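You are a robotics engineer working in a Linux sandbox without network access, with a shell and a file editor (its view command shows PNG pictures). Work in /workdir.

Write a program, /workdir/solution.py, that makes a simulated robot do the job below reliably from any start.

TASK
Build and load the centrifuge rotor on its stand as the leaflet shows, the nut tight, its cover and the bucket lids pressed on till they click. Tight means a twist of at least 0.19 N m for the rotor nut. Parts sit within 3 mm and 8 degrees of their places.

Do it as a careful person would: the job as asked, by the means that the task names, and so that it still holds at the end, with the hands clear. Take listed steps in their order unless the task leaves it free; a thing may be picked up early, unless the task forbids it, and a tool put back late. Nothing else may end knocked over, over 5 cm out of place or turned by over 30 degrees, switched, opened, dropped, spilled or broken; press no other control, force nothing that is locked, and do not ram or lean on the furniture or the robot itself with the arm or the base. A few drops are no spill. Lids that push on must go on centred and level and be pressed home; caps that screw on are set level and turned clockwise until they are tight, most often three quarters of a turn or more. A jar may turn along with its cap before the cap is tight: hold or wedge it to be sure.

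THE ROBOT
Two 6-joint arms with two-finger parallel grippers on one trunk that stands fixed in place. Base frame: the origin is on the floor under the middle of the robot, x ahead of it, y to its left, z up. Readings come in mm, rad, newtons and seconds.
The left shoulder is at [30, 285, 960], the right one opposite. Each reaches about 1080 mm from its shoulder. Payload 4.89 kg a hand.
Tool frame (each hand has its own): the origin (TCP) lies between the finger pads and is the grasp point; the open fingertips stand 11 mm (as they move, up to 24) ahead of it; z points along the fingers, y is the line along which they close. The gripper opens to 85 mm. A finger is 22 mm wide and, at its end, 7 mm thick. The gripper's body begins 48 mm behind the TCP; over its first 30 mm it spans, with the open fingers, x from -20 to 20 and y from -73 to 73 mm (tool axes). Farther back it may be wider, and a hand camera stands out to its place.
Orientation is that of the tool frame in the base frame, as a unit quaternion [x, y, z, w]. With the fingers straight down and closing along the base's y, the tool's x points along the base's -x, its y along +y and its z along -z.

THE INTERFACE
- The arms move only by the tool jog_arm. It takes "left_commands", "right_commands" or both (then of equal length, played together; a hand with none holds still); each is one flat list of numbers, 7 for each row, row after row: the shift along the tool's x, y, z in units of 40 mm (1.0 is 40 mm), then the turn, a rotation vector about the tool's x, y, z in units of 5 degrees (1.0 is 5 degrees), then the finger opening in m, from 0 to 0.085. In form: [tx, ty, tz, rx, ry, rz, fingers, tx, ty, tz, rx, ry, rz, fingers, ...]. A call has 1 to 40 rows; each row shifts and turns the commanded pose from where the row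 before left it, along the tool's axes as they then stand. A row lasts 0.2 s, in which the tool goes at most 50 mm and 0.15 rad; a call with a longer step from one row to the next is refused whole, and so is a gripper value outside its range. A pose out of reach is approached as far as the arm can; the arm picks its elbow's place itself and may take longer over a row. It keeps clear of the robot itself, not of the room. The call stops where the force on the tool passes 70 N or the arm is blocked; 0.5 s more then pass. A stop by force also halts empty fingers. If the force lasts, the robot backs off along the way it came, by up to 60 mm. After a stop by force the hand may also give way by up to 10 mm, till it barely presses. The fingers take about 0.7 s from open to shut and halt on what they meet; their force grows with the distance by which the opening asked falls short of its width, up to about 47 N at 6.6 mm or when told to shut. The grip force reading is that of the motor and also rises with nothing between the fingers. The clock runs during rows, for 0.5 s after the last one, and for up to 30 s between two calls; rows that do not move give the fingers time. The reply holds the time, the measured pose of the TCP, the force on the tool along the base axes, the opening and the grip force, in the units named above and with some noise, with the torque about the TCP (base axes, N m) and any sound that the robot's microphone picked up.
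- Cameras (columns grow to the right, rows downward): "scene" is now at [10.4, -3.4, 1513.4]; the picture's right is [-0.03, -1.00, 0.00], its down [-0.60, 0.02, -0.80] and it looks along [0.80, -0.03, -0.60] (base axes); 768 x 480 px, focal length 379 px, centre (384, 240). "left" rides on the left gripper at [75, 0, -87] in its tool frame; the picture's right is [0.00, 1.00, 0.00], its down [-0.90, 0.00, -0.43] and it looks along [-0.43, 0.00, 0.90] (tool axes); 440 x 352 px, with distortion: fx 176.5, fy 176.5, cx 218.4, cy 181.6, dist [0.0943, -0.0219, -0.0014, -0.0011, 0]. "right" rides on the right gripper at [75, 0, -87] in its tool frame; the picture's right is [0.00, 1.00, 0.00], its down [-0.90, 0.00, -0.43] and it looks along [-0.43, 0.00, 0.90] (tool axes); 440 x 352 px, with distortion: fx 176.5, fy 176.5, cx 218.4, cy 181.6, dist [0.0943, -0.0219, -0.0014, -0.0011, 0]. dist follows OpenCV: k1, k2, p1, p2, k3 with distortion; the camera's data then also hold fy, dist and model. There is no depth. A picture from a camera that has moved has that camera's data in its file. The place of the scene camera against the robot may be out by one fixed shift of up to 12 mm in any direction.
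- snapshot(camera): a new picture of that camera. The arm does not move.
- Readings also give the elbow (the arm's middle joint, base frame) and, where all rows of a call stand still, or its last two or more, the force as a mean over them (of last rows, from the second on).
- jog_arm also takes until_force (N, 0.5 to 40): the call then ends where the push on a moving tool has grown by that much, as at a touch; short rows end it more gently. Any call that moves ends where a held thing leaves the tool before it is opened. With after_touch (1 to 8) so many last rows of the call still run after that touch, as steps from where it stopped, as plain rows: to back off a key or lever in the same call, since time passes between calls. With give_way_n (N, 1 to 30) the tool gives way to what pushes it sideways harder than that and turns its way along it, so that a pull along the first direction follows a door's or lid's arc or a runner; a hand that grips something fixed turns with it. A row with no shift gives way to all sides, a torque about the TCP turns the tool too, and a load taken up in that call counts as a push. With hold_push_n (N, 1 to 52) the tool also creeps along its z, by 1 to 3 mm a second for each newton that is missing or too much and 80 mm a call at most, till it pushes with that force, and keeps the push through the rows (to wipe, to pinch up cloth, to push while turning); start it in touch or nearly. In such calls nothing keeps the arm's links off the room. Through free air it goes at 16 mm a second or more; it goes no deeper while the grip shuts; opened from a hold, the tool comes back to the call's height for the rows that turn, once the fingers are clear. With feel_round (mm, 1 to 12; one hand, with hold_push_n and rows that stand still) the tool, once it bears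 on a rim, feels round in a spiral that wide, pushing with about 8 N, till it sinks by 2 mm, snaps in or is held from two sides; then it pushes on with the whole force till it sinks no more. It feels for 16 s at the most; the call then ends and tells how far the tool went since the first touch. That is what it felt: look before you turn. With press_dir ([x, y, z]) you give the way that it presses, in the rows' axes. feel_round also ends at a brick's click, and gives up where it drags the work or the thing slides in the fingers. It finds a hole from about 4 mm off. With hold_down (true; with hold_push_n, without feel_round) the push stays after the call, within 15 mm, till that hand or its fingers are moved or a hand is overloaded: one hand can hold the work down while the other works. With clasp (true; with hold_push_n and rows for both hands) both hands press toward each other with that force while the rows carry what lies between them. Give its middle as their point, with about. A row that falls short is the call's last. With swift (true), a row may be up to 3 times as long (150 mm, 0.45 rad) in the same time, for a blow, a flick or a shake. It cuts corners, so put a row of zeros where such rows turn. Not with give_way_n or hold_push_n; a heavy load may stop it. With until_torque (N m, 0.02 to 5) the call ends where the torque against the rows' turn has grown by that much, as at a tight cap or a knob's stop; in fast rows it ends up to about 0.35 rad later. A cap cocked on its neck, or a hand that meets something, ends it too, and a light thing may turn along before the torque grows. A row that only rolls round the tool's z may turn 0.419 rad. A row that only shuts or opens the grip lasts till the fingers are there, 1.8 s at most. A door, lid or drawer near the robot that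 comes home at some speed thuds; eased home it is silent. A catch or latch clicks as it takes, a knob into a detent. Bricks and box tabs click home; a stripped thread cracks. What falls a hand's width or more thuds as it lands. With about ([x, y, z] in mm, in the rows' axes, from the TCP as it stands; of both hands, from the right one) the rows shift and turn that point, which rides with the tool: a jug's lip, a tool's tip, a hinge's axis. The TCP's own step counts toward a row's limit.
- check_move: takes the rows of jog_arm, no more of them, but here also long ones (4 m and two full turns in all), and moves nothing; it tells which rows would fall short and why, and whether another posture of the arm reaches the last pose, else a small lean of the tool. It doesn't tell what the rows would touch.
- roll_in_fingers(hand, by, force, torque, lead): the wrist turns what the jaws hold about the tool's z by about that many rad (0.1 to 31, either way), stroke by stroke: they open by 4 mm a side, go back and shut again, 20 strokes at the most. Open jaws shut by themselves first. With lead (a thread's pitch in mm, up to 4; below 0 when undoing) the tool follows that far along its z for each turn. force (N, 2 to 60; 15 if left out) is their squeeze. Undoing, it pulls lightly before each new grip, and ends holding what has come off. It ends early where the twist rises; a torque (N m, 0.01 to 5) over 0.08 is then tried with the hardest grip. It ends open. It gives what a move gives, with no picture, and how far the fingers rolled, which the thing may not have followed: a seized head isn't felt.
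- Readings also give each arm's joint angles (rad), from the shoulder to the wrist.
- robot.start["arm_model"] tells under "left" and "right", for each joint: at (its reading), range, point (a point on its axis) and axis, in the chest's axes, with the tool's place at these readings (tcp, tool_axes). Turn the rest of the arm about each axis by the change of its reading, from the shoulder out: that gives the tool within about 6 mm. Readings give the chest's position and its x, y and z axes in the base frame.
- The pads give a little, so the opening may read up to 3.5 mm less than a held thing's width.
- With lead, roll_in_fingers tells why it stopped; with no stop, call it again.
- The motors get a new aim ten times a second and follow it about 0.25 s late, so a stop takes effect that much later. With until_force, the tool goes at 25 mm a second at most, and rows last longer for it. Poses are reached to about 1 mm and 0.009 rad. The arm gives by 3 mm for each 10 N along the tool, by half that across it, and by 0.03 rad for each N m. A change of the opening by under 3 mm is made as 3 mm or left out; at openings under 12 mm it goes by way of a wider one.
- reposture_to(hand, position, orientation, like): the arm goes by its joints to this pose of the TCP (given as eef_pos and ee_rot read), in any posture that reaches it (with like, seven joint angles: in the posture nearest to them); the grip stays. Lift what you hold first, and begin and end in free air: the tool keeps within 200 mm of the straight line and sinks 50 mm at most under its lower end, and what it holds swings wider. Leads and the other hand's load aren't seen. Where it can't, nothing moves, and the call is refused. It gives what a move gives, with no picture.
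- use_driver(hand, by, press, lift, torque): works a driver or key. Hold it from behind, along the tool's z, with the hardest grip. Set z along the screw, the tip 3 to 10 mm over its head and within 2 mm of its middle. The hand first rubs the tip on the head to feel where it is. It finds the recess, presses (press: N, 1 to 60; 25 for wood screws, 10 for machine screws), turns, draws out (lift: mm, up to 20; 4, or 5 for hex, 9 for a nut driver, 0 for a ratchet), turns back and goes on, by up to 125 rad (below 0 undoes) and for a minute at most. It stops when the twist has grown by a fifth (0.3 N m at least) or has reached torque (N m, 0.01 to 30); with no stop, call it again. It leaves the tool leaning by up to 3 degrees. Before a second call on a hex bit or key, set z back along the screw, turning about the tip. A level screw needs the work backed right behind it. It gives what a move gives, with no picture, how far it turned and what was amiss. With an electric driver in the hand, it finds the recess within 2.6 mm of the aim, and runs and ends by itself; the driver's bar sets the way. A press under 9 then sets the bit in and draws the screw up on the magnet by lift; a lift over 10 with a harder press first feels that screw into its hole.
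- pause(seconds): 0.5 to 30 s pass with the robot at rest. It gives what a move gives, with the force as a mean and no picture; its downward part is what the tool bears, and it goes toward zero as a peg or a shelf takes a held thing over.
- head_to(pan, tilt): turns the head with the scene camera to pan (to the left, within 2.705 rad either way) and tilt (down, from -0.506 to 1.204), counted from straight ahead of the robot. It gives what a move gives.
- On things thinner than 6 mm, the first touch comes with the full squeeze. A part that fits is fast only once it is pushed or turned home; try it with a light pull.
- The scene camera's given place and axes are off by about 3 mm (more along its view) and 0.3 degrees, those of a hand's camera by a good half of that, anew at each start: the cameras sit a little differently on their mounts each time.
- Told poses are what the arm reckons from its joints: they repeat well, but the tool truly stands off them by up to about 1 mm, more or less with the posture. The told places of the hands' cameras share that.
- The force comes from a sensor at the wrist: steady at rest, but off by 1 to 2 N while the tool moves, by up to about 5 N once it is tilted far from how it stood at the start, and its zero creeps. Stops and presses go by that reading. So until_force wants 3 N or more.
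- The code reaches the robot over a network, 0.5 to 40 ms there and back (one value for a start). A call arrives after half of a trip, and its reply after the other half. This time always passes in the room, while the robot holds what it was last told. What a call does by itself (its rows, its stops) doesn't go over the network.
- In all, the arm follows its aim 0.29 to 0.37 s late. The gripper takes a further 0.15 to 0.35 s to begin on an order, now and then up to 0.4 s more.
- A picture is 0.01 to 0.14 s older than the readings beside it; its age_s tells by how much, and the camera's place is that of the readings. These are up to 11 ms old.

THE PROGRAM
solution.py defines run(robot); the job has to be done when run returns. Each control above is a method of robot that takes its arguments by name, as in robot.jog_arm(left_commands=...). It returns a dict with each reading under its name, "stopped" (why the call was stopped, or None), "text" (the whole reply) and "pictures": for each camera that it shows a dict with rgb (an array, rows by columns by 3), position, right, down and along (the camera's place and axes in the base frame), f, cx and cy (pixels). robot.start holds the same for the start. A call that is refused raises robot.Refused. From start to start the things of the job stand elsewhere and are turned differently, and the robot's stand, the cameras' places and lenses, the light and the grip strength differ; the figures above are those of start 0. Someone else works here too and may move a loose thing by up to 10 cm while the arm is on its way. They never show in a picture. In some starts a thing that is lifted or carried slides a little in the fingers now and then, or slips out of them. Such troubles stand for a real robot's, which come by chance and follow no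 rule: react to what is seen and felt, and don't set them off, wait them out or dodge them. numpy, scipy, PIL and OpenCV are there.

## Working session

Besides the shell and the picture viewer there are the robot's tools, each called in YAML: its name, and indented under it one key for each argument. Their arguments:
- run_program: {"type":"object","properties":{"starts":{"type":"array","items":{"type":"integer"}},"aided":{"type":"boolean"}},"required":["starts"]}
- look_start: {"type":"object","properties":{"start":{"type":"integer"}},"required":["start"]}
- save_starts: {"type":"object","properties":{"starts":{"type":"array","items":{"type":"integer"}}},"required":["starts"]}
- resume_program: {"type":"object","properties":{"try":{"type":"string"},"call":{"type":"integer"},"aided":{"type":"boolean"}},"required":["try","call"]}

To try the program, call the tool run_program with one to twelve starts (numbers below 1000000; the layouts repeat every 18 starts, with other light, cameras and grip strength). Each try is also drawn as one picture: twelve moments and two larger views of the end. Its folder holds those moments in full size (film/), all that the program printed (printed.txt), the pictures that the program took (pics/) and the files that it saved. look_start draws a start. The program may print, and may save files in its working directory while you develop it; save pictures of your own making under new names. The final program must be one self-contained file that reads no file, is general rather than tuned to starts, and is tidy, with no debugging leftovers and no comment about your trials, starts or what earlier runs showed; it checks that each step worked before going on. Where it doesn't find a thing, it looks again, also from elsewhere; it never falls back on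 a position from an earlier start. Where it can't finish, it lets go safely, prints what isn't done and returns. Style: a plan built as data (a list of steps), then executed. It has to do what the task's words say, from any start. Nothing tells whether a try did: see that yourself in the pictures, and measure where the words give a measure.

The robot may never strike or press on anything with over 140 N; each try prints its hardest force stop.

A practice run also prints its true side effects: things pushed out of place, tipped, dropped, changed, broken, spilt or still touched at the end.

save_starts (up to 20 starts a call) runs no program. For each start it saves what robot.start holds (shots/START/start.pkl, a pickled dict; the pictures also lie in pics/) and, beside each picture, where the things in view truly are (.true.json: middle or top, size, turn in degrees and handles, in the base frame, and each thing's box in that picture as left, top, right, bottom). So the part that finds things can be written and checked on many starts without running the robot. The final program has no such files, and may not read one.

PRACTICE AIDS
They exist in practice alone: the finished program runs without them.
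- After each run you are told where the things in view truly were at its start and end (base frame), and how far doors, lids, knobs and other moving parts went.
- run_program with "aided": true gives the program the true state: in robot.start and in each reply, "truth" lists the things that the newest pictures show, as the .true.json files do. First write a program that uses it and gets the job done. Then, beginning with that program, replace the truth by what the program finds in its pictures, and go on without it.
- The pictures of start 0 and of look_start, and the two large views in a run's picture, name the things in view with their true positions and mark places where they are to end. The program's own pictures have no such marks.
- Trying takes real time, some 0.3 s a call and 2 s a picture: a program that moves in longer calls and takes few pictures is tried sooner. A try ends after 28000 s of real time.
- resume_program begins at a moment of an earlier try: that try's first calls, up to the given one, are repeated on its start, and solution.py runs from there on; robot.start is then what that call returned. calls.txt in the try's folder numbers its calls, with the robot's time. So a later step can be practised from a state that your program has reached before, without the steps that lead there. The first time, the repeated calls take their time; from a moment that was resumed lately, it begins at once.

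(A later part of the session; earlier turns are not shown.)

```bash
cd /workdir && cat src/50_bench.py
```

```text
# ----------------------------------------------------------------- the bench

def spins(kind, at):
    """The turns about a part's axis at which it can be gripped."""
    if 45 < tilt_of(at) < 135:
        return [half + roll for half in (0, 180) for roll in (0, -10, 10, -18, 18)]
    return range(0, 360, 90 if kind.shape is ROTOR else 10)


def best(moves):
    return max(moves, key=lambda move: move.merit, default=None)


class Bench:
    """What is known about where the stand and the parts are, and how the hands can get at them."""

    def __init__(self, stand, hands):
        self.stand, self.hands = stand, hands
        self.things = []
        self.rack = np.zeros((0, 4))  # posts for the parts of the rack that have been emptied
        self.failures = []            # tool poses at which something went wrong
        self.given_up = []            # things that could not be got at, and may not be parts at all
        self.upset = set()            # the kinds of which a part may have fallen over

    def having(self, state, kind=None):
        return [thing for thing in self.things if thing.state == state and kind in (None, thing.kind)]

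    def missing(self, kind):
        return kind.count > sum(thing.kind is kind and thing.state != "unsure" for thing in self.things)

    def forget(self, *things):
        self.things = [thing for thing in self.things if thing not in things]

    def below(self, place):
        return np.array([place[0], place[1], self.stand[2, 3]])

    def fitted(self, name, near):
        return min(self.having("fitted", KINDS[name]), key=lambda t: norm(t.place - near[:3, 3]))

    def seat(self, kind, fork=None):
        """Where a part belongs: on the spindle, or in the fork that points this many quarter turns round."""
        if fork is None:
            return self.stand @ pose(UP * kind.seat)
        rotor = self.fitted("rotor", self.stand)
        yaw = yaw_of(self.stand) + 90 * fork
        yaw += wrap(yaw_of(rotor.pose) - yaw, 90)
        seat = upright(self.below(rotor.place), yaw) @ pose((FORK_RADIUS, 0, kind.seat))
        if kind.onto:
            seat[:2, 3] = self.fitted(kind.onto, seat).place[:2]
        return seat

    def built(self, but=None):
        """The shapes and poses of the stand and of what is on it."""
        return [(STAND, self.stand)] + [(t.kind.shape, t.pose) for t in self.having("fitted") if t is not but]

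    def posts(self, but=(), wider=0):
        """All obstacles but these things, with loose things taken as `wider` than they are."""
        rows = [posts_at(self.stand, STAND_POSTS + LEAFLET_POSTS), self.rack]
        rows += [thing.posts for thing in self.having("fitted") if thing not in but]
        rows += [thing.posts + [0, 0, 0, wider] for thing in self.having("loose") if thing not in but]
        return np.vstack(rows)

    def rise_for(self, hand, tool):
        """How far a hand at this pose has to rise, or may sink, to pass over all things with what it holds."""
        outline = gripper(round(hand.asked or hand.opening)).surface
        if hand.load:
            outline = np.vstack([outline, apply(hand.load.grip, hand.load.thing.kind.shape.surface)])
        posts = np.vstack([self.posts(wider=0 if hand.load else 30), [*self.stand[:3, 3], 2000]])
        return max(rise_over(apply(tool, outline), posts, CARRY_GAP), rise_over(hand.posture(tool)[1], posts, WRIST_RADIUS))

    # ---- reading pictures

    def sight(self, view, focus=None):
        """Fits the stand, the rotor and one more fitted thing to a view, and notes how they sit.

        Tells by how much the whole seems shifted in this view, and how well the last of them fitted.
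        """
        things = [t for t in self.having("fitted") if t.kind.shape is ROTOR and t is not focus] + [focus] * bool(focus)
        views = [view.behind(self.built()[1:])] + [view.behind(self.built(but=thing)) for thing in things]
        spread = [1.5, 1.5, 1]
        for thing in things:
            spread += [0.3, 0.3, 0.3, 2] if thing.kind.shape is ROTOR else [1.5, 1.5, 0.3, 1e-3]

        def poses(v):
            return [spun(shifted(t.pose, own[:3]), own[3]) for t, own in zip(things, v[3:].reshape(-1, 4))]

        def layout(v):
            shapes = [STAND] + [thing.kind.seated for thing in things]
            return [(part, view.pose, shape, shifted(at, v[:3]))
                    for part, shape, at in zip(views, shapes, [self.stand] + poses(v))]

        fit = fit_edges(layout, spread, (4, 3, 2, 1.5))
        for thing, at in zip(things, poses(fit.values)):
            if thing.kind.shape is ROTOR:
                at[:3, 3] = thing.place
            thing.pose = at
        return fit.values[:3], fit.support(slice(-1, None))

    def take_in(self, view, centre, half, expected=None):
        """Notes the loose parts that a view shows around a place on the bench, and returns them."""
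        wanted = {kind: kind.count - len(self.having("fitted", kind) + self.having("held", kind)) for kind in KINDS.values()}
        beside = view.without(self.built())
        upon = view.behind(self.built()).without(self.built()[2:])
        sightings = []
        for kind in filter(wanted.get, wanted):
            found = find_parts(beside, kind, centre, half) + (find_fallen(beside, kind, centre, half) if kind in self.upset else [])
            found = [sighting for sighting in found if self.in_the_open(kind.middle(sighting.pose))]
            if kind in self.upset and self.missing(kind) and norm(centre - self.stand[:3, 3]) < half:
                found += self.parts_on_stand(upon, kind)
            sightings += [((1 if tilt_of(s.pose) < 20 else 0.9) * s.weight, kind, s) for s in found]
        if expected:
            sightings += [((1.5 if expected.studied else 1) * sighting.weight, expected.kind, sighting)
                          for sighting in find_near(upon, expected.kind, expected.pose)]
        covered, seen = np.zeros_like(view.free), []
        for _, kind, sighting in sorted(sightings, key=lambda entry: -entry[0]):
            mask = view.mask(kind.bare, sighting.pose)
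            if wanted[kind] and (mask & covered).sum() <= 0.5 * mask.sum():
                wanted[kind] -= 1
                covered |= mask
                seen.append(self.note(kind, sighting))
        return seen

    def parts_on_stand(self, view, kind):
        """Parts that have fallen against the stand's plate or onto it, or stand on the rotor."""
        for level, nearest, farthest in STAND_LEVELS:
            area = (view, kind, self.stand[:3, 3] + UP * level, 170)
            for sighting in find_parts(*area) + (find_fallen(*area) if level < 50 else []):
                if nearest < np.abs(kind.middle(inverse(self.stand) @ sighting.pose)[:2]).max() < farthest:
                    yield sighting

    def in_the_open(self, place):
        """Whether a place is off the stand and short of the leaflet, whose drawings look like parts."""
        ahead, aside, _ = apply(inverse(self.stand), place)
        return ahead < (215 if abs(aside) < 350 else 260) and max(abs(ahead), abs(aside)) > 80

    def note(self, kind, sighting):
        seen = Thing(kind, sighting.pose, "unsure")
        known = self.having("loose", kind) + self.having("unsure", kind)
        thing = min(known, key=lambda t: norm(t.middle - seen.middle), default=None)
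        if thing is None or norm(thing.middle - seen.middle) > 28:
            thing = seen
            self.things.append(thing)
        if kind.period and thing.stands and seen.stands:
            seen.pose = spun(seen.pose, kind.period * round((yaw_of(thing.pose) - yaw_of(seen.pose)) / kind.period))
        if sighting.weight >= 0.85 * thing.weight:
            thing.studied &= norm(thing.middle - seen.middle) < 6 and norm(turn_between(thing.pose, seen.pose)) < 12
            thing.pose, thing.weight, thing.support = seen.pose, sighting.weight, sighting.support
        if sighting.sure and not any(t.kind is kind and norm(t.middle - seen.middle) < 28 for t in self.given_up):
            thing.state = "loose"
        return thing

    # ---- planning

    def merit(self, hand, tool, opening, lift, posts, flattest=64, most_awry=125):
        """How good a tool pose is, if the arm can reach it from above and touches nothing there."""
        slack, joints = hand.posture(tool)
        awry = abs(wrap(heading_of(tool) - hand.bearing(tool[:3, 3])))
        across = (self.stand[1, 3] - tool[1, 3]) * hand.mirror[1]
        if min(slack, hand.slack(shifted(tool, UP * lift))) < 4 or lean_of(tool) > flattest or awry > most_awry or across > 260:
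            return None
        if min(apply(tool, gripper(opening).corners)[:, 2].min(), joints[:, 2].min() - WRIST_RADIUS) < self.stand[2, 3] + 1:
            return None
        near = posts[np.linalg.norm(posts[:, :2] - tool[:2, 3], axis=1) - posts[:, 3] < 190]
        room = min(clearance(joints, posts) - WRIST_RADIUS, clearance(apply(tool, gripper(opening).surface), near))
        if room < 2:
            return None
        failed = sum(norm((tool - other)[:2, 3]) < 25 and norm(turn_between(tool, other)) < 20 for other in self.failures)
        return min(room, 12) + min(slack, 20) / 5 - lean_of(tool) / 8 - awry / 15 - 1.5 * hand.parked - 6 * failed

    def reaches(self, hand, thing, hold, at, lift):
        """The spins with which a hand can hold a thing at a pose, each with its merit."""
        posts = self.posts(but=[thing])
        merits = {spin: self.merit(hand, spun(at, spin) @ hold.tool, hold.opening, lift, posts)
                  for spin in spins(thing.kind, at)}
        return {spin: merit for spin, merit in merits.items() if merit is not None}

    def moves(self, thing, holds, goals, entry=0.0, period=0, short=0):
        """The best way for each hand and hold to bring a thing to each of these goals."""
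        for hand, hold in itertools.product(self.hands, holds):
            takings = self.reaches(hand, thing, hold, thing.pose, thing.kind.lift)
            for goal in goals if takings else ():
                settings = self.reaches(hand, thing, hold, shifted(goal, UP * short), entry + HOVER - short)
                pairs = [(a + b, first, second) for first, a in takings.items() for second, b in settings.items()
                         if not period or (second - first) % period == 0]
                if pairs:
                    merit, first, second = max(pairs)
                    merit += 10 * thing.support - norm(goal[:3, 3] - thing.place) / 100
                    yield Move(hand, thing, hold, first, goal, spun(goal, second) @ hold.tool, merit)

    def moves_to_seat(self, thing, seat):
        kind = thing.kind
        holds = top_holds(kind, kind.leans) if thing.stands or not kind.period else []
        return self.moves(thing, holds, [seat], kind.entry, kind.period, max(kind.short, 0))

    def free_spots(self, thing):
        """A few clear places on the bench, none far from a thing."""
        places = apply(self.stand, grid((105, 35), (560, 35), (0, 1)) - [70, 0, 0])
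        room = distances(places, self.posts(but=[thing]))[0].min(1)
        cost = np.linalg.norm(places - thing.middle, axis=1) - 5 * room.clip(0, 110)
        spots = []
        for place in places[np.argsort(cost)]:
            if len(spots) < 6 and all(norm(place - other) > 90 for other in spots):
                spots.append(place)
        return spots

    def move_aside(self, thing, seat=None, away_from=()):
        """A move to a free spot from which a thing gets on toward the seat."""
        kind, posts = thing.kind, self.posts(but=[thing])
        spots = [spot for spot in self.free_spots(thing) if all(norm(spot - other.middle) > 130 for other in away_from)]
        standing = [upright(spot) for spot in spots if not kind.raised]
        lying = [kind.resting(spot, tilt, yaw) for spot in spots for tilt in kind.tilts[:1] for yaw in range(0, 360, 45)]
        for goals in (standing, lying):
            goals = [goal for goal in goals if clearance(apply(goal, kind.shape.surface), posts) > 20]
            for move in sorted(self.moves(thing, all_holds(kind), goals), key=lambda m: -m.merit)[:40]:
                if seat is None or self.gets_on(thing, move.goal, seat):
                    return move
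        return None

    def gets_on(self, thing, at, seat):
        """Whether a thing, if it were at this pose, could be taken to the seat or be stood up."""
        was, thing.pose = thing.pose, at
        upright_there = [] if thing.stands or thing.kind.raised else [upright(self.below(thing.middle))]
        gets = any(self.moves_to_seat(thing, seat)) or any(self.moves(thing, all_holds(thing.kind), upright_there))
        thing.pose = was
        return gets

    def next_move(self, kind, seat):
        """The move that gets a part of this kind on toward the seat; a fallen one comes first."""
        things = self.having("loose", kind)
        for group in ([t for t in things if not t.stands], [t for t in things if t.stands]):
            move = best(move for thing in group for move in self.moves_to_seat(thing, seat))
            for thing in group:
                move = move or self.move_aside(thing, seat)
            if move:
                return move
        return None

    def make_room(self, kind):
        """A move that takes a neighbour away from the parts of this kind."""
        things = self.having("loose", kind)
        apart = {other: min(norm(other.middle - thing.middle) for thing in things) for other in self.having("loose")
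                 if things and other.kind is not kind and not other.racked}
        moves = (self.move_aside(other, away_from=things) for other in sorted(apart, key=apart.get) if apart[other] < 110)
        return next(filter(None, moves), None)

    def is_stuck(self, thing):
        """Whether a thing leans on the stand's plate, or has been tried in vain where it is."""
        return thing.mishaps >= 2 or clearance(thing.points, posts_at(self.stand, STAND_POSTS)) < -2

    def under_rotor(self, points, posts):
        """The clearance of points from these posts, and from the rotor, under which they may pass."""
        roofs = [clearance(points[points[:, 2] > rotor.place[2] - 2], rotor.posts) for rotor in self.having("fitted", KINDS["rotor"])]
        return min([clearance(points, posts), *roofs])

    def ways_out(self, thing, posts):
        """The shifts that slide a thing well on toward a free spot, the best first."""
        spots, solid = np.array(self.free_spots(thing)), self.posts(but=[thing])
        tight = min(self.under_rotor(thing.points, posts), 2) - 1

        def cost(shift):
            place = (thing.middle + shift)[None]
            return np.linalg.norm((spots - place)[:, :2], axis=1).min() - 2 * min(distances(place, solid)[0].min(), 90)

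        shifts = []
        for way in circle(1, 0, 16):
            free = itertools.takewhile(lambda by: self.under_rotor(thing.points + way * by, posts) >= tight, range(10, 131, 10))
            shifts += [way * by for by in free if by in (50, 80, 130)]
        return sorted((shift for shift in shifts if cost(shift) < cost(0) - 30), key=cost)

    def shove_merit(self, shove, solid, hollow):
        path, worst = shove.path, math.inf
        inner = (tool for a, b in zip(path, path[1:]) for tool in between(a, b, 30, 90))
        for tool in itertools.chain(path[1:3], inner):
            merit = self.merit(shove.hand, tool, 0, 0, hollow, 75, 165)
            if merit is None or self.under_rotor(apply(tool, gripper(0).surface), hollow[:0]) < 2:
                return None
            worst = min(worst, merit)
        return None if None in [self.merit(shove.hand, path[k], 0, 0, solid, 75, 165) for k in (0, 3)] else worst

    def shove_for(self, thing):
        """A way to slide a thing further into the open. Only what neither tips nor rolls is dragged by its top."""
        points, squat = thing.points, thing.stands and thing.kind.height < thing.kind.width
        solid, hollow = self.posts(but=[thing]), self.posts(but=[thing, *self.having("fitted", KINDS["rotor"])])
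        for shift in [] if thing.racked else self.ways_out(thing, hollow):
            levels = [None] if squat or abs(shift @ thing.pose[:3, 2]) > 0.95 * norm(shift) else [3, 12]
            shoves = [Shove(hand, shift, level).aimed(points, heading, lean) for hand in self.hands for level in levels
                      for heading in range(-150, 151, 15) for lean in (-72, -60, -45, -30, 0, 15, 30, 38, 46, 52)]
            merits = {shove: self.shove_merit(shove, solid, hollow) for shove in shoves}
            shoves = [shove for shove in shoves if merits[shove] is not None]
            if shoves:
                return max(shoves, key=merits.get)
        return None

    def viewpoints(self, thing, headings, leans):
        """Merit, hand and tool pose for each clear, close look at a thing."""
        posts = self.posts(but=[thing])
        target = thing.middle + UP * 15 * thing.stands
        for hand, heading, lean, distance in itertools.product(self.hands, headings, leans, (165, 200, 240)):
            tool = viewpoint(target, distance, heading, lean)
            merit = self.merit(hand, tool, OPEN, 0, self.posts(wider=10))
            ray = np.linspace(target, apply(tool, CAMERA_IN_TOOL), 30)
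            if merit is not None:
                yield merit + min(clearance(ray, posts), 15) - distance / 15, hand, tool
```

```bash
cd /workdir && cat src/30_vision.py src/35_finding.py
```

```text
# -------------------------------------------------------------------- vision

TONES = {
    "dark": (-0.36, -0.40, -0.24),
    "light": (0.36, 0.40, 0.24),
    "yellow": (0.5, 0.4, -0.9),
    "red": (1.0, -0.7, -0.3),
    "green": (-0.7, 1.0, -0.3),
    "blue": (-0.7, -0.5, 1.2),
}


class View:
    """A picture, white-balanced on the bench, with its camera's lens and pose."""

    def __init__(self, picture):
        rgb = np.asarray(picture["rgb"], np.float32)
        level = rgb.mean(-1)
        plain = (level >= np.percentile(level, 60)) & (np.ptp(rgb, axis=-1) <= 0.25 * level)
        self.rgb = rgb / np.median(rgb[plain] if plain.any() else rgb.reshape(-1, 3), axis=0).clip(20)
        self.smooth = cv2.GaussianBlur(self.rgb, (0, 0), 0.7)
        u, _, vt = np.linalg.svd(np.array([picture[k] for k in ("right", "down", "along")], float).T)
        self.told = pose(picture["position"])
        self.told[:3, :3] = u @ vt
        self.pose = self.told
        self.focal = np.array([picture["f"], picture.get("fy", picture["f"])], float)
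        self.centre = np.array([picture["cx"], picture["cy"]], float)
        self.dist = np.array(picture.get("dist", np.zeros(5)), float)
        self.size = np.array(rgb.shape[1::-1])
        self.free = np.ones(rgb.shape[:2], np.uint8)
        self.screens = []

    @property
    def eye(self):
        return self.pose[:3, 3]

    def bend(self, xy):
        k1, k2, p1, p2, k3 = self.dist
        x, y = xy[..., 0], xy[..., 1]
        r2 = x * x + y * y
        rc = np.minimum(r2, 3.0)
        gain = 1 + rc * (k1 + rc * (k2 + rc * k3))
        return np.stack([x * gain + 2 * p1 * x * y + p2 * (rc + 2 * np.minimum(x * x, 3)),
                         y * gain + 2 * p2 * x * y + p1 * (rc + 2 * np.minimum(y * y, 3))], -1)

    def pixels(self, local):
        """Pixels of points that are given in the camera's frame."""
        return self.bend(local[..., :2] / np.maximum(local[..., 2:], 1.0)) * self.focal + self.centre

    def project(self, points):
        return self.pixels(apply(inverse(self.pose), points))

    def on_level(self, pixels, z):
        """Where the sight lines through these pixels meet the height z."""
        goal = (np.asarray(pixels, float) - self.centre) / self.focal
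        xy = goal.copy()
        for _ in range(12):
            xy += 0.9 * (goal - self.bend(xy))
        ray = np.concatenate([xy, np.ones_like(xy[..., :1])], -1) @ self.pose[:3, :3].T
        return self.eye + ray * (z - self.eye[2]) / np.minimum(ray[..., 2:], -1e-3)

    def shows(self, pixels, border=2):
        inside = ((pixels >= border) & (pixels <= self.size - 1 - border)).all(-1)
        at = np.clip(np.rint(pixels), 0, self.size - 1).astype(int)
        return inside & (self.free[at[..., 1], at[..., 0]] > 0)

    def colours(self, pixels, image=None):
        image = self.smooth if image is None else image
        where = [pixels[..., 1], pixels[..., 0]]
        return np.stack([map_coordinates(image[..., c], where, order=1, mode="nearest") for c in range(3)], -1)

    def outline(self, local):
        """Indices of the corners on a convex body's outline, clockwise in the picture."""
        flat = local[:, :2] / np.maximum(local[:, 2:], 1.0)
        return cv2.convexHull(flat.astype(np.float32), returnPoints=False)[:, 0]

    def mask(self, shape, at, grow=0):
        """The pixels that a shape covers."""
        out = np.zeros_like(self.free)
        for solid in shape.solids:
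            local = apply(inverse(self.pose) @ at, solid.corners)
            if (local[:, 2] > 5).all():
                polygon = np.rint(self.pixels(subdivide(local[self.outline(local)])).clip(-2000, 2000) * 8)
                cv2.fillPoly(out, [polygon.astype(np.int32)], 1, shift=3)
        kernel = cv2.getStructuringElement(cv2.MORPH_ELLIPSE, (2 * abs(grow) + 1,) * 2)
        return (cv2.dilate if grow > 0 else cv2.erode)(out, kernel)

    def without(self, placed, grow=3):
        """This view, less the pixels that are covered by these pairs of shape and pose."""
        out = copy.copy(self)
        for shape, at in placed:
            out.free = out.free & (1 - self.mask(shape, at, grow))
        return out

    def behind(self, placed):
        """This view, less what is hidden behind these pairs of shape and pose."""
        out = copy.copy(self)
        out.screens = self.screens + placed
        return out


def edge_points(view, shape, at, spacing=2.0):
    """Visible points on a shape's edges: their places in the shape, pixels, normals and tones."""
    to_camera = inverse(view.pose) @ at
    eye = inverse(to_camera)[:3, 3]
    lines = [(s.corners[view.outline(apply(to_camera, s.corners))], s.tone, k)
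             for k, s in enumerate(shape.solids) if s.tone]
    lines += [(corners[::-1] if eye[2] > corners[0, 2] else corners, tone, -1) for corners, tone in shape.creases]
    lines += [(corners[::-1], tone, -1) for corners, tone in shape.bands]
    found = []
    for corners, tone, owner in lines:
        ring = np.vstack([subdivide(corners), corners[:1]])
        run = np.r_[0, np.cumsum(np.linalg.norm(np.diff(view.pixels(apply(to_camera, ring)), axis=0), axis=1))]
        marks = (np.arange(spacing / 2, min(run[-1], 4000), spacing) + np.array([[0], [-1.5], [1.5]])) % max(run[-1], 1)
        points = np.stack([np.interp(marks, run, ring[:, c]) for c in range(3)], -1)
        found.append((points, np.tile([*TONES.get(tone, (0, 0, 0)), owner], (1, marks.shape[1], 1))))
    points, tags = (np.concatenate(column, axis=1) for column in zip(*found))
    local = apply(to_camera, points)
    pixels = view.pixels(local)
    tangent = pixels[2] - pixels[1]
    length = np.linalg.norm(tangent, axis=1)
    normals = tangent[:, ::-1] * [1, -1] / length.clip(1e-6)[:, None]
    points, pixels, tones, owners = points[0], pixels[0], tags[0, :, :3], tags[0, :, 3]
    keep = view.shows(pixels) & (local[0, :, 2] > 10) & (length > 2.5)
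    for k, solid in enumerate(shape.solids):
        outlines = (0.3, np.inf) if solid.tone else (0.0, 1.0)
        for rival, (grow, reach) in ((owners < 0, (-0.3, 1.0)), ((owners >= 0) & (owners != k), outlines)):
            test = keep & rival
            if test.any():
                keep[test] = ~solid.crosses(eye, points[test], grow, reach)
    for screen, stands in view.screens:
        to_screen = inverse(stands) @ at
        for solid in screen.solids:
            keep[keep] = ~solid.crosses(apply(to_screen, eye), apply(to_screen, points[keep]), 1.0, 0.98)
    return points[keep], pixels[keep], normals[keep], tones[keep]


def find_edges(view, pixels, normals, tones, span):
    """For each point, how far out along its normal the nearest clear edge lies, and its strength."""
    step = 0.5
    offsets = np.arange(-span - 1.5, span + 1.51, step)
    line = pixels[:, None] + offsets[None, :, None] * normals[:, None]
    side = normals[:, None, ::-1] * [1, -1]
    profile = sum(view.colours(line + k * side) for k in (-1, 0, 1)) / 3
    fall = (profile[:, :-4] - profile[:, 4:]) / 2
    plain = ~tones.any(-1)
    strength = np.where(plain[:, None], np.linalg.norm(fall, axis=-1) / 1.7, (fall * tones[:, None]).sum(-1))
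    before, here, after = strength[:, :-2], strength[:, 1:-1], strength[:, 2:]
    offsets = offsets[3:-3]
    peaks = np.where((here >= before) & (here > after), here, 0) * view.shows(line[:, 3:-3], 1)
    best = np.argmax(peaks * np.exp(-(offsets / span) ** 2), axis=1)
    pick = np.arange(len(best)), best
    bow = np.minimum(before[pick] - 2 * here[pick] + after[pick], -1e-6)
    return offsets[best] + step * np.clip((before[pick] - after[pick]) / (2 * bow), -1, 1), peaks[pick].clip(0)


@dataclass
class Fit:
    """Fitted values, and for each shape which of its edge points bear them out."""
    values: np.ndarray
    borne: list

    def support(self, which=slice(None)):
        borne = np.concatenate(self.borne[which])
        return float(borne.mean()) if len(borne) >= 8 else 0.0


def fit_edges(layout, spread, spans=(6, 3, 2, 1.5), start=None):
    """Fits the values for which shapes lie on the edges in their pictures.

    layout(values) lists (view, camera pose, shape, shape's pose); `spread` is how far from zero
    each value is expected to lie.
    """
    spread = np.asarray(spread, float)
    values = np.zeros(len(spread)) if start is None else np.array(start, float)
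    for span in spans:
        seen = []
        for view, camera, shape, at in layout(values):
            view.pose = camera
            points, pixels, normals, tones = edge_points(view, shape, at)
            offsets, strength = find_edges(view, pixels, normals, tones, span)
            seen.append((points, normals, pixels + offsets[:, None] * normals, strength))
        strength = np.concatenate([s[3] for s in seen])
        trust = np.clip((strength - 0.008) / 0.04, 0, 1)

        def misses(v):
            return np.concatenate([((view.pixels(apply(inverse(camera) @ at, points)) - goal) * normals).sum(-1)
                                   for (view, camera, _, at), (points, normals, goal, _) in zip(layout(v), seen)])

        miss = misses(values)
        slope = np.stack([(misses(values + 0.01 * e) - miss) / 0.01 for e in np.eye(len(values))], -1)
        change = np.zeros(len(values))
        for width in np.geomspace(span / 2, max(0.35, span / 6), 6):
            weight = trust / (1 + ((miss + slope @ change) / width) ** 2) ** 2 / 0.5 ** 2
            normal = slope.T @ (slope * weight[:, None]) + np.diag(spread ** -2)
            change = -np.linalg.solve(normal, slope.T @ (weight * miss) + values / spread ** 2)
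        values = values + change
        miss = miss + slope @ change
    return Fit(values, np.split((np.abs(miss) < 0.9) & (strength > 0.015), np.cumsum([len(s[0]) for s in seen])[:-1]))


def best_shift(view, shape, at, shifts):
    """Of these shifts of a shape, the one that lays its edges on the strongest edges in the picture."""
    points, _, normals, tones = edge_points(view, shape, at, 3.0)
    if not len(points):
        return shifts[0] * 0, 0.0
    pixels = view.project(apply(at, points)[None] + shifts[:, None])
    fall = (view.colours(pixels - normals) - view.colours(pixels + normals)) / 2
    strength = np.where(tones.any(-1), (fall * tones).sum(-1), np.linalg.norm(fall, axis=-1) / 1.7)
    scores = (np.tanh(strength / 0.06) * view.shows(pixels)).mean(-1)
    return shifts[np.argmax(scores)], float(scores.max())


def grid(*spans):
    """All shifts on a grid, from one (half width, step) for each axis."""
    axes = [np.arange(-half, half + step / 2, step) for half, step in spans]
    return np.stack(np.meshgrid(*axes, indexing="ij"), -1).reshape(-1, len(axes))


def from_above(view, centre, half, scale):
    """The picture laid out on the level plane through `centre`: colours, what is seen, and places."""
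    steps = np.arange(-half, half + scale / 2, scale)
    places = centre + np.stack(np.meshgrid(steps, steps, [0.0], indexing="ij"), -1)[:, :, 0]
    local = apply(inverse(view.pose), places)
    pixels = view.pixels(local)
    seen = view.shows(pixels, 1) & (local[..., 2] > 20)
    maps = pixels.astype(np.float32)
    return cv2.remap(view.smooth, maps[..., 0], maps[..., 1], cv2.INTER_LINEAR), seen, places


def spots(view, mark, centre, half, most=8):
    """Places where a round mark stands out from the ring around it, the clearest first."""
    tone, inner, outer, around = mark
    scale = max(1.0, outer / 8)
    colours, seen, places = from_above(view, centre, half, scale)
    channel = (colours @ np.float32(TONES[tone])) * seen
    n = math.ceil(around / scale)
    radius = np.hypot(*np.mgrid[-n:n + 1, -n:n + 1]) * scale
    means = []
    for kernel in ((radius >= inner) & (radius < outer), (radius > outer + 1) & (radius <= around)):
        kernel = np.float32(kernel) / kernel.sum()
        share, total = (cv2.filter2D(np.float32(a), -1, kernel, borderType=cv2.BORDER_CONSTANT) for a in (seen, channel))
        means.append(np.where(share > 0.6, total / share.clip(0.1), np.nan))
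    contrast = np.nan_to_num(means[0] - means[1]).astype(np.float32)
    peaks = (contrast >= cv2.dilate(contrast, np.ones((2 * n + 1,) * 2))) & (contrast > 0.04)
    return places[peaks][np.argsort(-contrast[peaks])[:most]]


# ------------------------------------------------------------ finding things

STILL = np.zeros((1, 3))


@dataclass
class Sighting:
    pose: np.ndarray
    support: float
    count: int

    @property
    def weight(self):
        """How far the share of fitting edge points stands out from chance."""
        return (self.support - 0.35) * math.sqrt(self.count)

    @property
    def sure(self):
        return self.weight >= 3 or self.support >= 0.72


def fit_resting(view, shape, guess, turn=1e-3):
    """Fits a shape that rests near the guessed pose, and may be turned by about `turn` from it."""
    middle = apply(guess, shape.corners.mean(0))
    lean = 5 if is_leaning(guess) else 1e-3

    def place(v):
        return pose(middle + v[:3], v[3:]) @ shifted(guess, -middle)

    fit = fit_edges(lambda v: [(view, view.pose, shape, place(v))], [8, 8, 0.4, lean, lean, turn], (3, 2, 1.5))
    return Sighting(place(fit.values), fit.support(), len(fit.borne[0]))


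def pin_shine(view, at, height):
    """How brightly something like a pair of pins stands out on a lying bucket, this far from its foot."""
    points = np.array([circle(27.5, height + off, 120) for off in (0, -7, 7)])
    pixels = view.project(apply(at, points))
    level = view.colours(pixels).mean(-1)
    clear = view.shows(pixels).all(0) & (np.abs(points[0, :, 0]) < 20.5)
    clear &= ~BUCKET.solids[0].crosses(apply(inverse(at), view.eye), points[0], 0)
    return float(((level[0] - level[1:].max(0)).clip(0) * clear).reshape(2, -1).sum(0).max())


def looks_hollow(view, at):
    """Whether the upper end of a cover is much darker in its middle than on its rim."""
    top = upright((*at[:2, 3], apply(at, COVER.corners)[:, 2].max()))
    middle, rim = (np.median(view.colours(view.project(apply(top, circle(radius, 0))))[:, 0]) for radius in (7, 13))
    return middle < 0.78 * rim


def fit_part(view, kind, guess, turn=1e-3):
    """Fits a loose part. It fits the worse for signs that it is really the other way round."""
    tilt = tilt_of(guess)
    sighting = fit_resting(view, kind.shape if tilt < 20 else kind.bare, guess, turn)
    if kind.shape is BUCKET and tilt > 60:
        right, wrong = (pin_shine(view, sighting.pose, height) for height in (PIN_HEIGHT, kind.height - PIN_HEIGHT))
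        sighting.support -= np.clip(2 * (wrong - right - 0.03), 0, 0.3)
    if kind.shape is COVER and abs(tilt - 90) > 70 and looks_hollow(view, sighting.pose) != (tilt > 90):
        sighting.support -= 0.6
    return sighting


def has_colour(view, kind, at):
    _, inner, outer, _ = kind.mark
    tone, least = kind.colour
    pixels = view.project(apply(at, circle((inner + outer) / 2, kind.height, 24)))
    pixels = pixels[view.shows(pixels, 1)]
    return len(pixels) >= 10 and np.median(view.colours(pixels) @ TONES[tone]) > least


def best_turn(view, shape, at, turns):
    """The pose, turned about its own axis by the one of these turns that fits the picture best."""
    return max((at @ pose(turn=(0, 0, turn)) for turn in turns), key=lambda p: best_shift(view, shape, p, STILL)[1])


def turn_to_pins(view, at, turns):
    """A bucket's pose, turned to where its pins show."""
    rough = best_turn(view, PINS, at, turns)
    fit = fit_edges(lambda v: [(view, view.pose, PINS, rough @ pose(turn=(0, 0, v[0])))], [3], (2, 1.5))
    return rough @ pose(turn=(0, 0, fit.values[0]))


def find_parts(view, kind, centre, half):
    """Parts of this kind that stand on the bench within `half` of `centre`, the surest first."""
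    found = []
    for top in spots(view, kind.mark, centre + UP * (kind.raised + kind.height), half, kind.count + 10):
        guess = upright(top - UP * kind.height)
        if not has_colour(view, kind, guess):
            continue
        if kind.shape is ROTOR:
            sighting = fit_resting(view, ROTOR, best_turn(view, ROTOR, guess, range(0, 90, 2)), 10)
        else:
            shift, _ = best_shift(view, kind.shape, guess, grid((8, 1), (8, 1), (0, 1)))
            sighting = fit_part(view, kind, shifted(guess, shift))
        if sighting.count >= 20 and sighting.support >= 0.5 and has_colour(view, kind, sighting.pose):
            if kind.shape is BUCKET:
                sighting.pose = turn_to_pins(view, sighting.pose, range(0, 180, 3))
            found.append(sighting)
    return sorted(found, key=lambda s: -s.support)


def find_leaning(view, kind, centre, half):
    """Tall parts of this kind that lean on something."""
    poses = [kind.resting(centre, tilt, yaw) for tilt in (10, 22, 34) for yaw in range(0, 360, 30)]
    tops = [apply(at, UP * kind.height) for at in poses]
    for pixel in view.project(spots(view, kind.mark, tops[0] * UP + centre * [1, 1, 0], half, 3)):
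        guesses = [shifted(at, view.on_level(pixel, top[2]) - top) for at, top in zip(poses, tops)]
        if has_colour(view, kind, guesses[0]):
            tries = [(guess, *best_shift(view, kind.bare, guess, grid((10, 2), (10, 2), (0, 1)))) for guess in guesses]
            guess, shift, _ = max(tries, key=lambda t: t[2])
            sighting = fit_part(view, kind, shifted(guess, shift))
            if sighting.count >= 30 and sighting.support >= 0.5:
                yield sighting


def has_patch(view, kind, at):
    least, radius, height = kind.patch
    pixels = view.project(apply(at, UP * height) + circle(radius / 3, 0, 12))
    pixels = pixels[view.shows(pixels, 1)]
    return len(pixels) >= 6 and np.percentile(view.colours(pixels) @ TONES[kind.colour[0]], 70) > least


def find_inverted(view, kind, centre, half):
    """Parts of this kind that stand on their head."""
    for top in spots(view, kind.mark, centre + UP * kind.height, half, kind.count + 4):
        guess = pose(top, (0, 180, 0))
        if has_patch(view, kind, guess):
            shift, _ = best_shift(view, kind.shape, guess, grid((10, 1), (10, 1), (0, 1)))
            yield fit_part(view, kind, shifted(guess, shift))


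def find_lying(view, kind, centre, half, tilt):
    """Parts of this kind that lie on their side, each both ways round."""
    _, radius, height = kind.patch
    lying = kind.resting(centre, tilt)
    patch, shape = apply(lying, UP * height), kind.bare
    shifts = grid((radius // 4 * 2 + 4, 2), (radius // 4 * 2 + 4, 2), (0, 1))
    yaws = np.linspace(0, 360, 24 + int(kind.height / 5) * 2, endpoint=False)
    for spot in spots(view, (kind.colour[0], 0, radius, 1.3 * radius), patch, half, kind.count + 8):
        guesses = [upright(spot, yaw) @ shifted(lying, -patch) for yaw in yaws]
        if has_patch(view, kind, guesses[0]):
            tries = [best_shift(view, shape, guess, shifts) for guess in guesses]
            first = max(range(len(tries)), key=lambda k: tries[k][1])
            for k in (first, first - len(tries) // 2):
                yield fit_part(view, kind, shifted(guesses[k], tries[k][0]), 10)


def find_fallen(view, kind, centre, half):
    sightings = [sighting for tilt in kind.tilts for sighting in find_lying(view, kind, centre, half, tilt)]
    if kind.patch and kind.height < 50:
        sightings += find_inverted(view, kind, centre, half)
    return [s for s in sightings if s.count >= 30 and s.support >= 0.5 and has_patch(view, kind, s.pose)
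            and view.shows(view.project(apply(s.pose, kind.shape.surface))).mean() > 0.7]


def find_near(view, kind, at):
    """A part that is still about where it was."""
    stands = tilt_of(at) < 20
    guess = shifted(at, best_shift(view, kind.shape if stands else kind.bare, at, grid((5, 1), (5, 1), (0, 1)))[0])
    sighting = fit_part(view, kind, guess, 1e-3 if stands and kind.shape is not ROTOR else 4)
    sighting.pose[2, 3] = at[2, 3]
    coloured = has_colour(view, kind, sighting.pose) if stands else has_patch(view, kind, sighting.pose)
    return [sighting] if sighting.count >= 20 and sighting.support >= 0.5 and (coloured or sighting.weight > 5) else []


def find_stand(view, centre, half):
    """The stand, by its dark blue base plate."""
    colours, seen, places = from_above(view, centre + UP * 9, half, 4.0)
    navy = np.float32((colours[..., 2] > 1.2 * colours[..., 0]) & (colours[..., 2] < 0.8) & seen)
    share = cv2.blur(navy, (40, 40))
    guess = upright(places[np.unravel_index(np.argmax(share), share.shape)] - UP * 9)
    if share.max() < 0.3:
        return None
    shifts = grid((24, 2), (24, 2), (0, 1))
    tries = [(turned, *best_shift(view, STAND, turned, shifts))
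             for turned in (guess @ pose(turn=(0, 0, turn)) for turn in range(-45, 45, 3))]
    turned, shift, _ = max(tries, key=lambda t: t[2])
    sighting = fit_resting(view, STAND, shifted(turned, shift), 5)
    return sighting if sighting.support >= 0.35 else None


def fingers_in(views, mount):
    """A view that shows only the open fingertips, before the lightest ground that these views give."""
    view = copy.copy(views[0])
    view.smooth = np.max([v.smooth for v in views], axis=0)
    view.pose = mount
    row = round(view.project([0, 0, fingertip(OPEN)])[1])
    view.free = np.zeros_like(view.free)
    view.free[row - 22:row + 30] = 1
    return view


def calibrate(views, mount, stand):
    """Fits a hand camera's pose on the tool, and the stand's pose, to views of the stand and the fingertips."""
    fingers = fingers_in(views, mount)
    mount = shifted(mount, -best_shift(fingers, FINGERTIPS, np.eye(4), grid((6, 0.75), (6, 0.75), (6, 1.5)))[0])
    for view in views:
        view.pose = view.tool @ mount
    stand = shifted(stand, np.median([best_shift(v, STAND, stand, grid((24, 1.5), (24, 1.5), (6, 3)))[0] for v in views], 0))

    def unpack(v):
        return shifted(mount, v[:3]) @ pose(turn=v[3:6]), shifted(stand, v[6:9]) @ pose(turn=(0, 0, v[9]))

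    def layout(v):
        camera, place = unpack(v)
        return [(fingers, camera, FINGERTIPS, np.eye(4))] + [
            (view, view.tool @ camera, STAND, shifted(place, v[10 + 3 * k:13 + 3 * k])) for k, view in enumerate(views)]

    fit = fit_edges(layout, [3] * 3 + [0.4] * 3 + [10] * 3 + [3] + [0.8] * 3 * len(views), (6, 4, 3, 2, 1.5))
    return (*unpack(fit.values), fit.support())


def fit_held(view, kind, shape, grip, spread, spans):
    """Fits a part in the fingers; its pose is in the tool's frame."""
    about = pose(UP * fingertip(kind.width))

    def place(v):
        return about @ pose(v[:3], v[3:]) @ inverse(about) @ grip

    fit = fit_edges(lambda v: [(view, view.pose, shape, view.tool @ place(v))], spread, spans)
    return Sighting(place(fit.values), fit.support(), len(fit.borne[0]))
```

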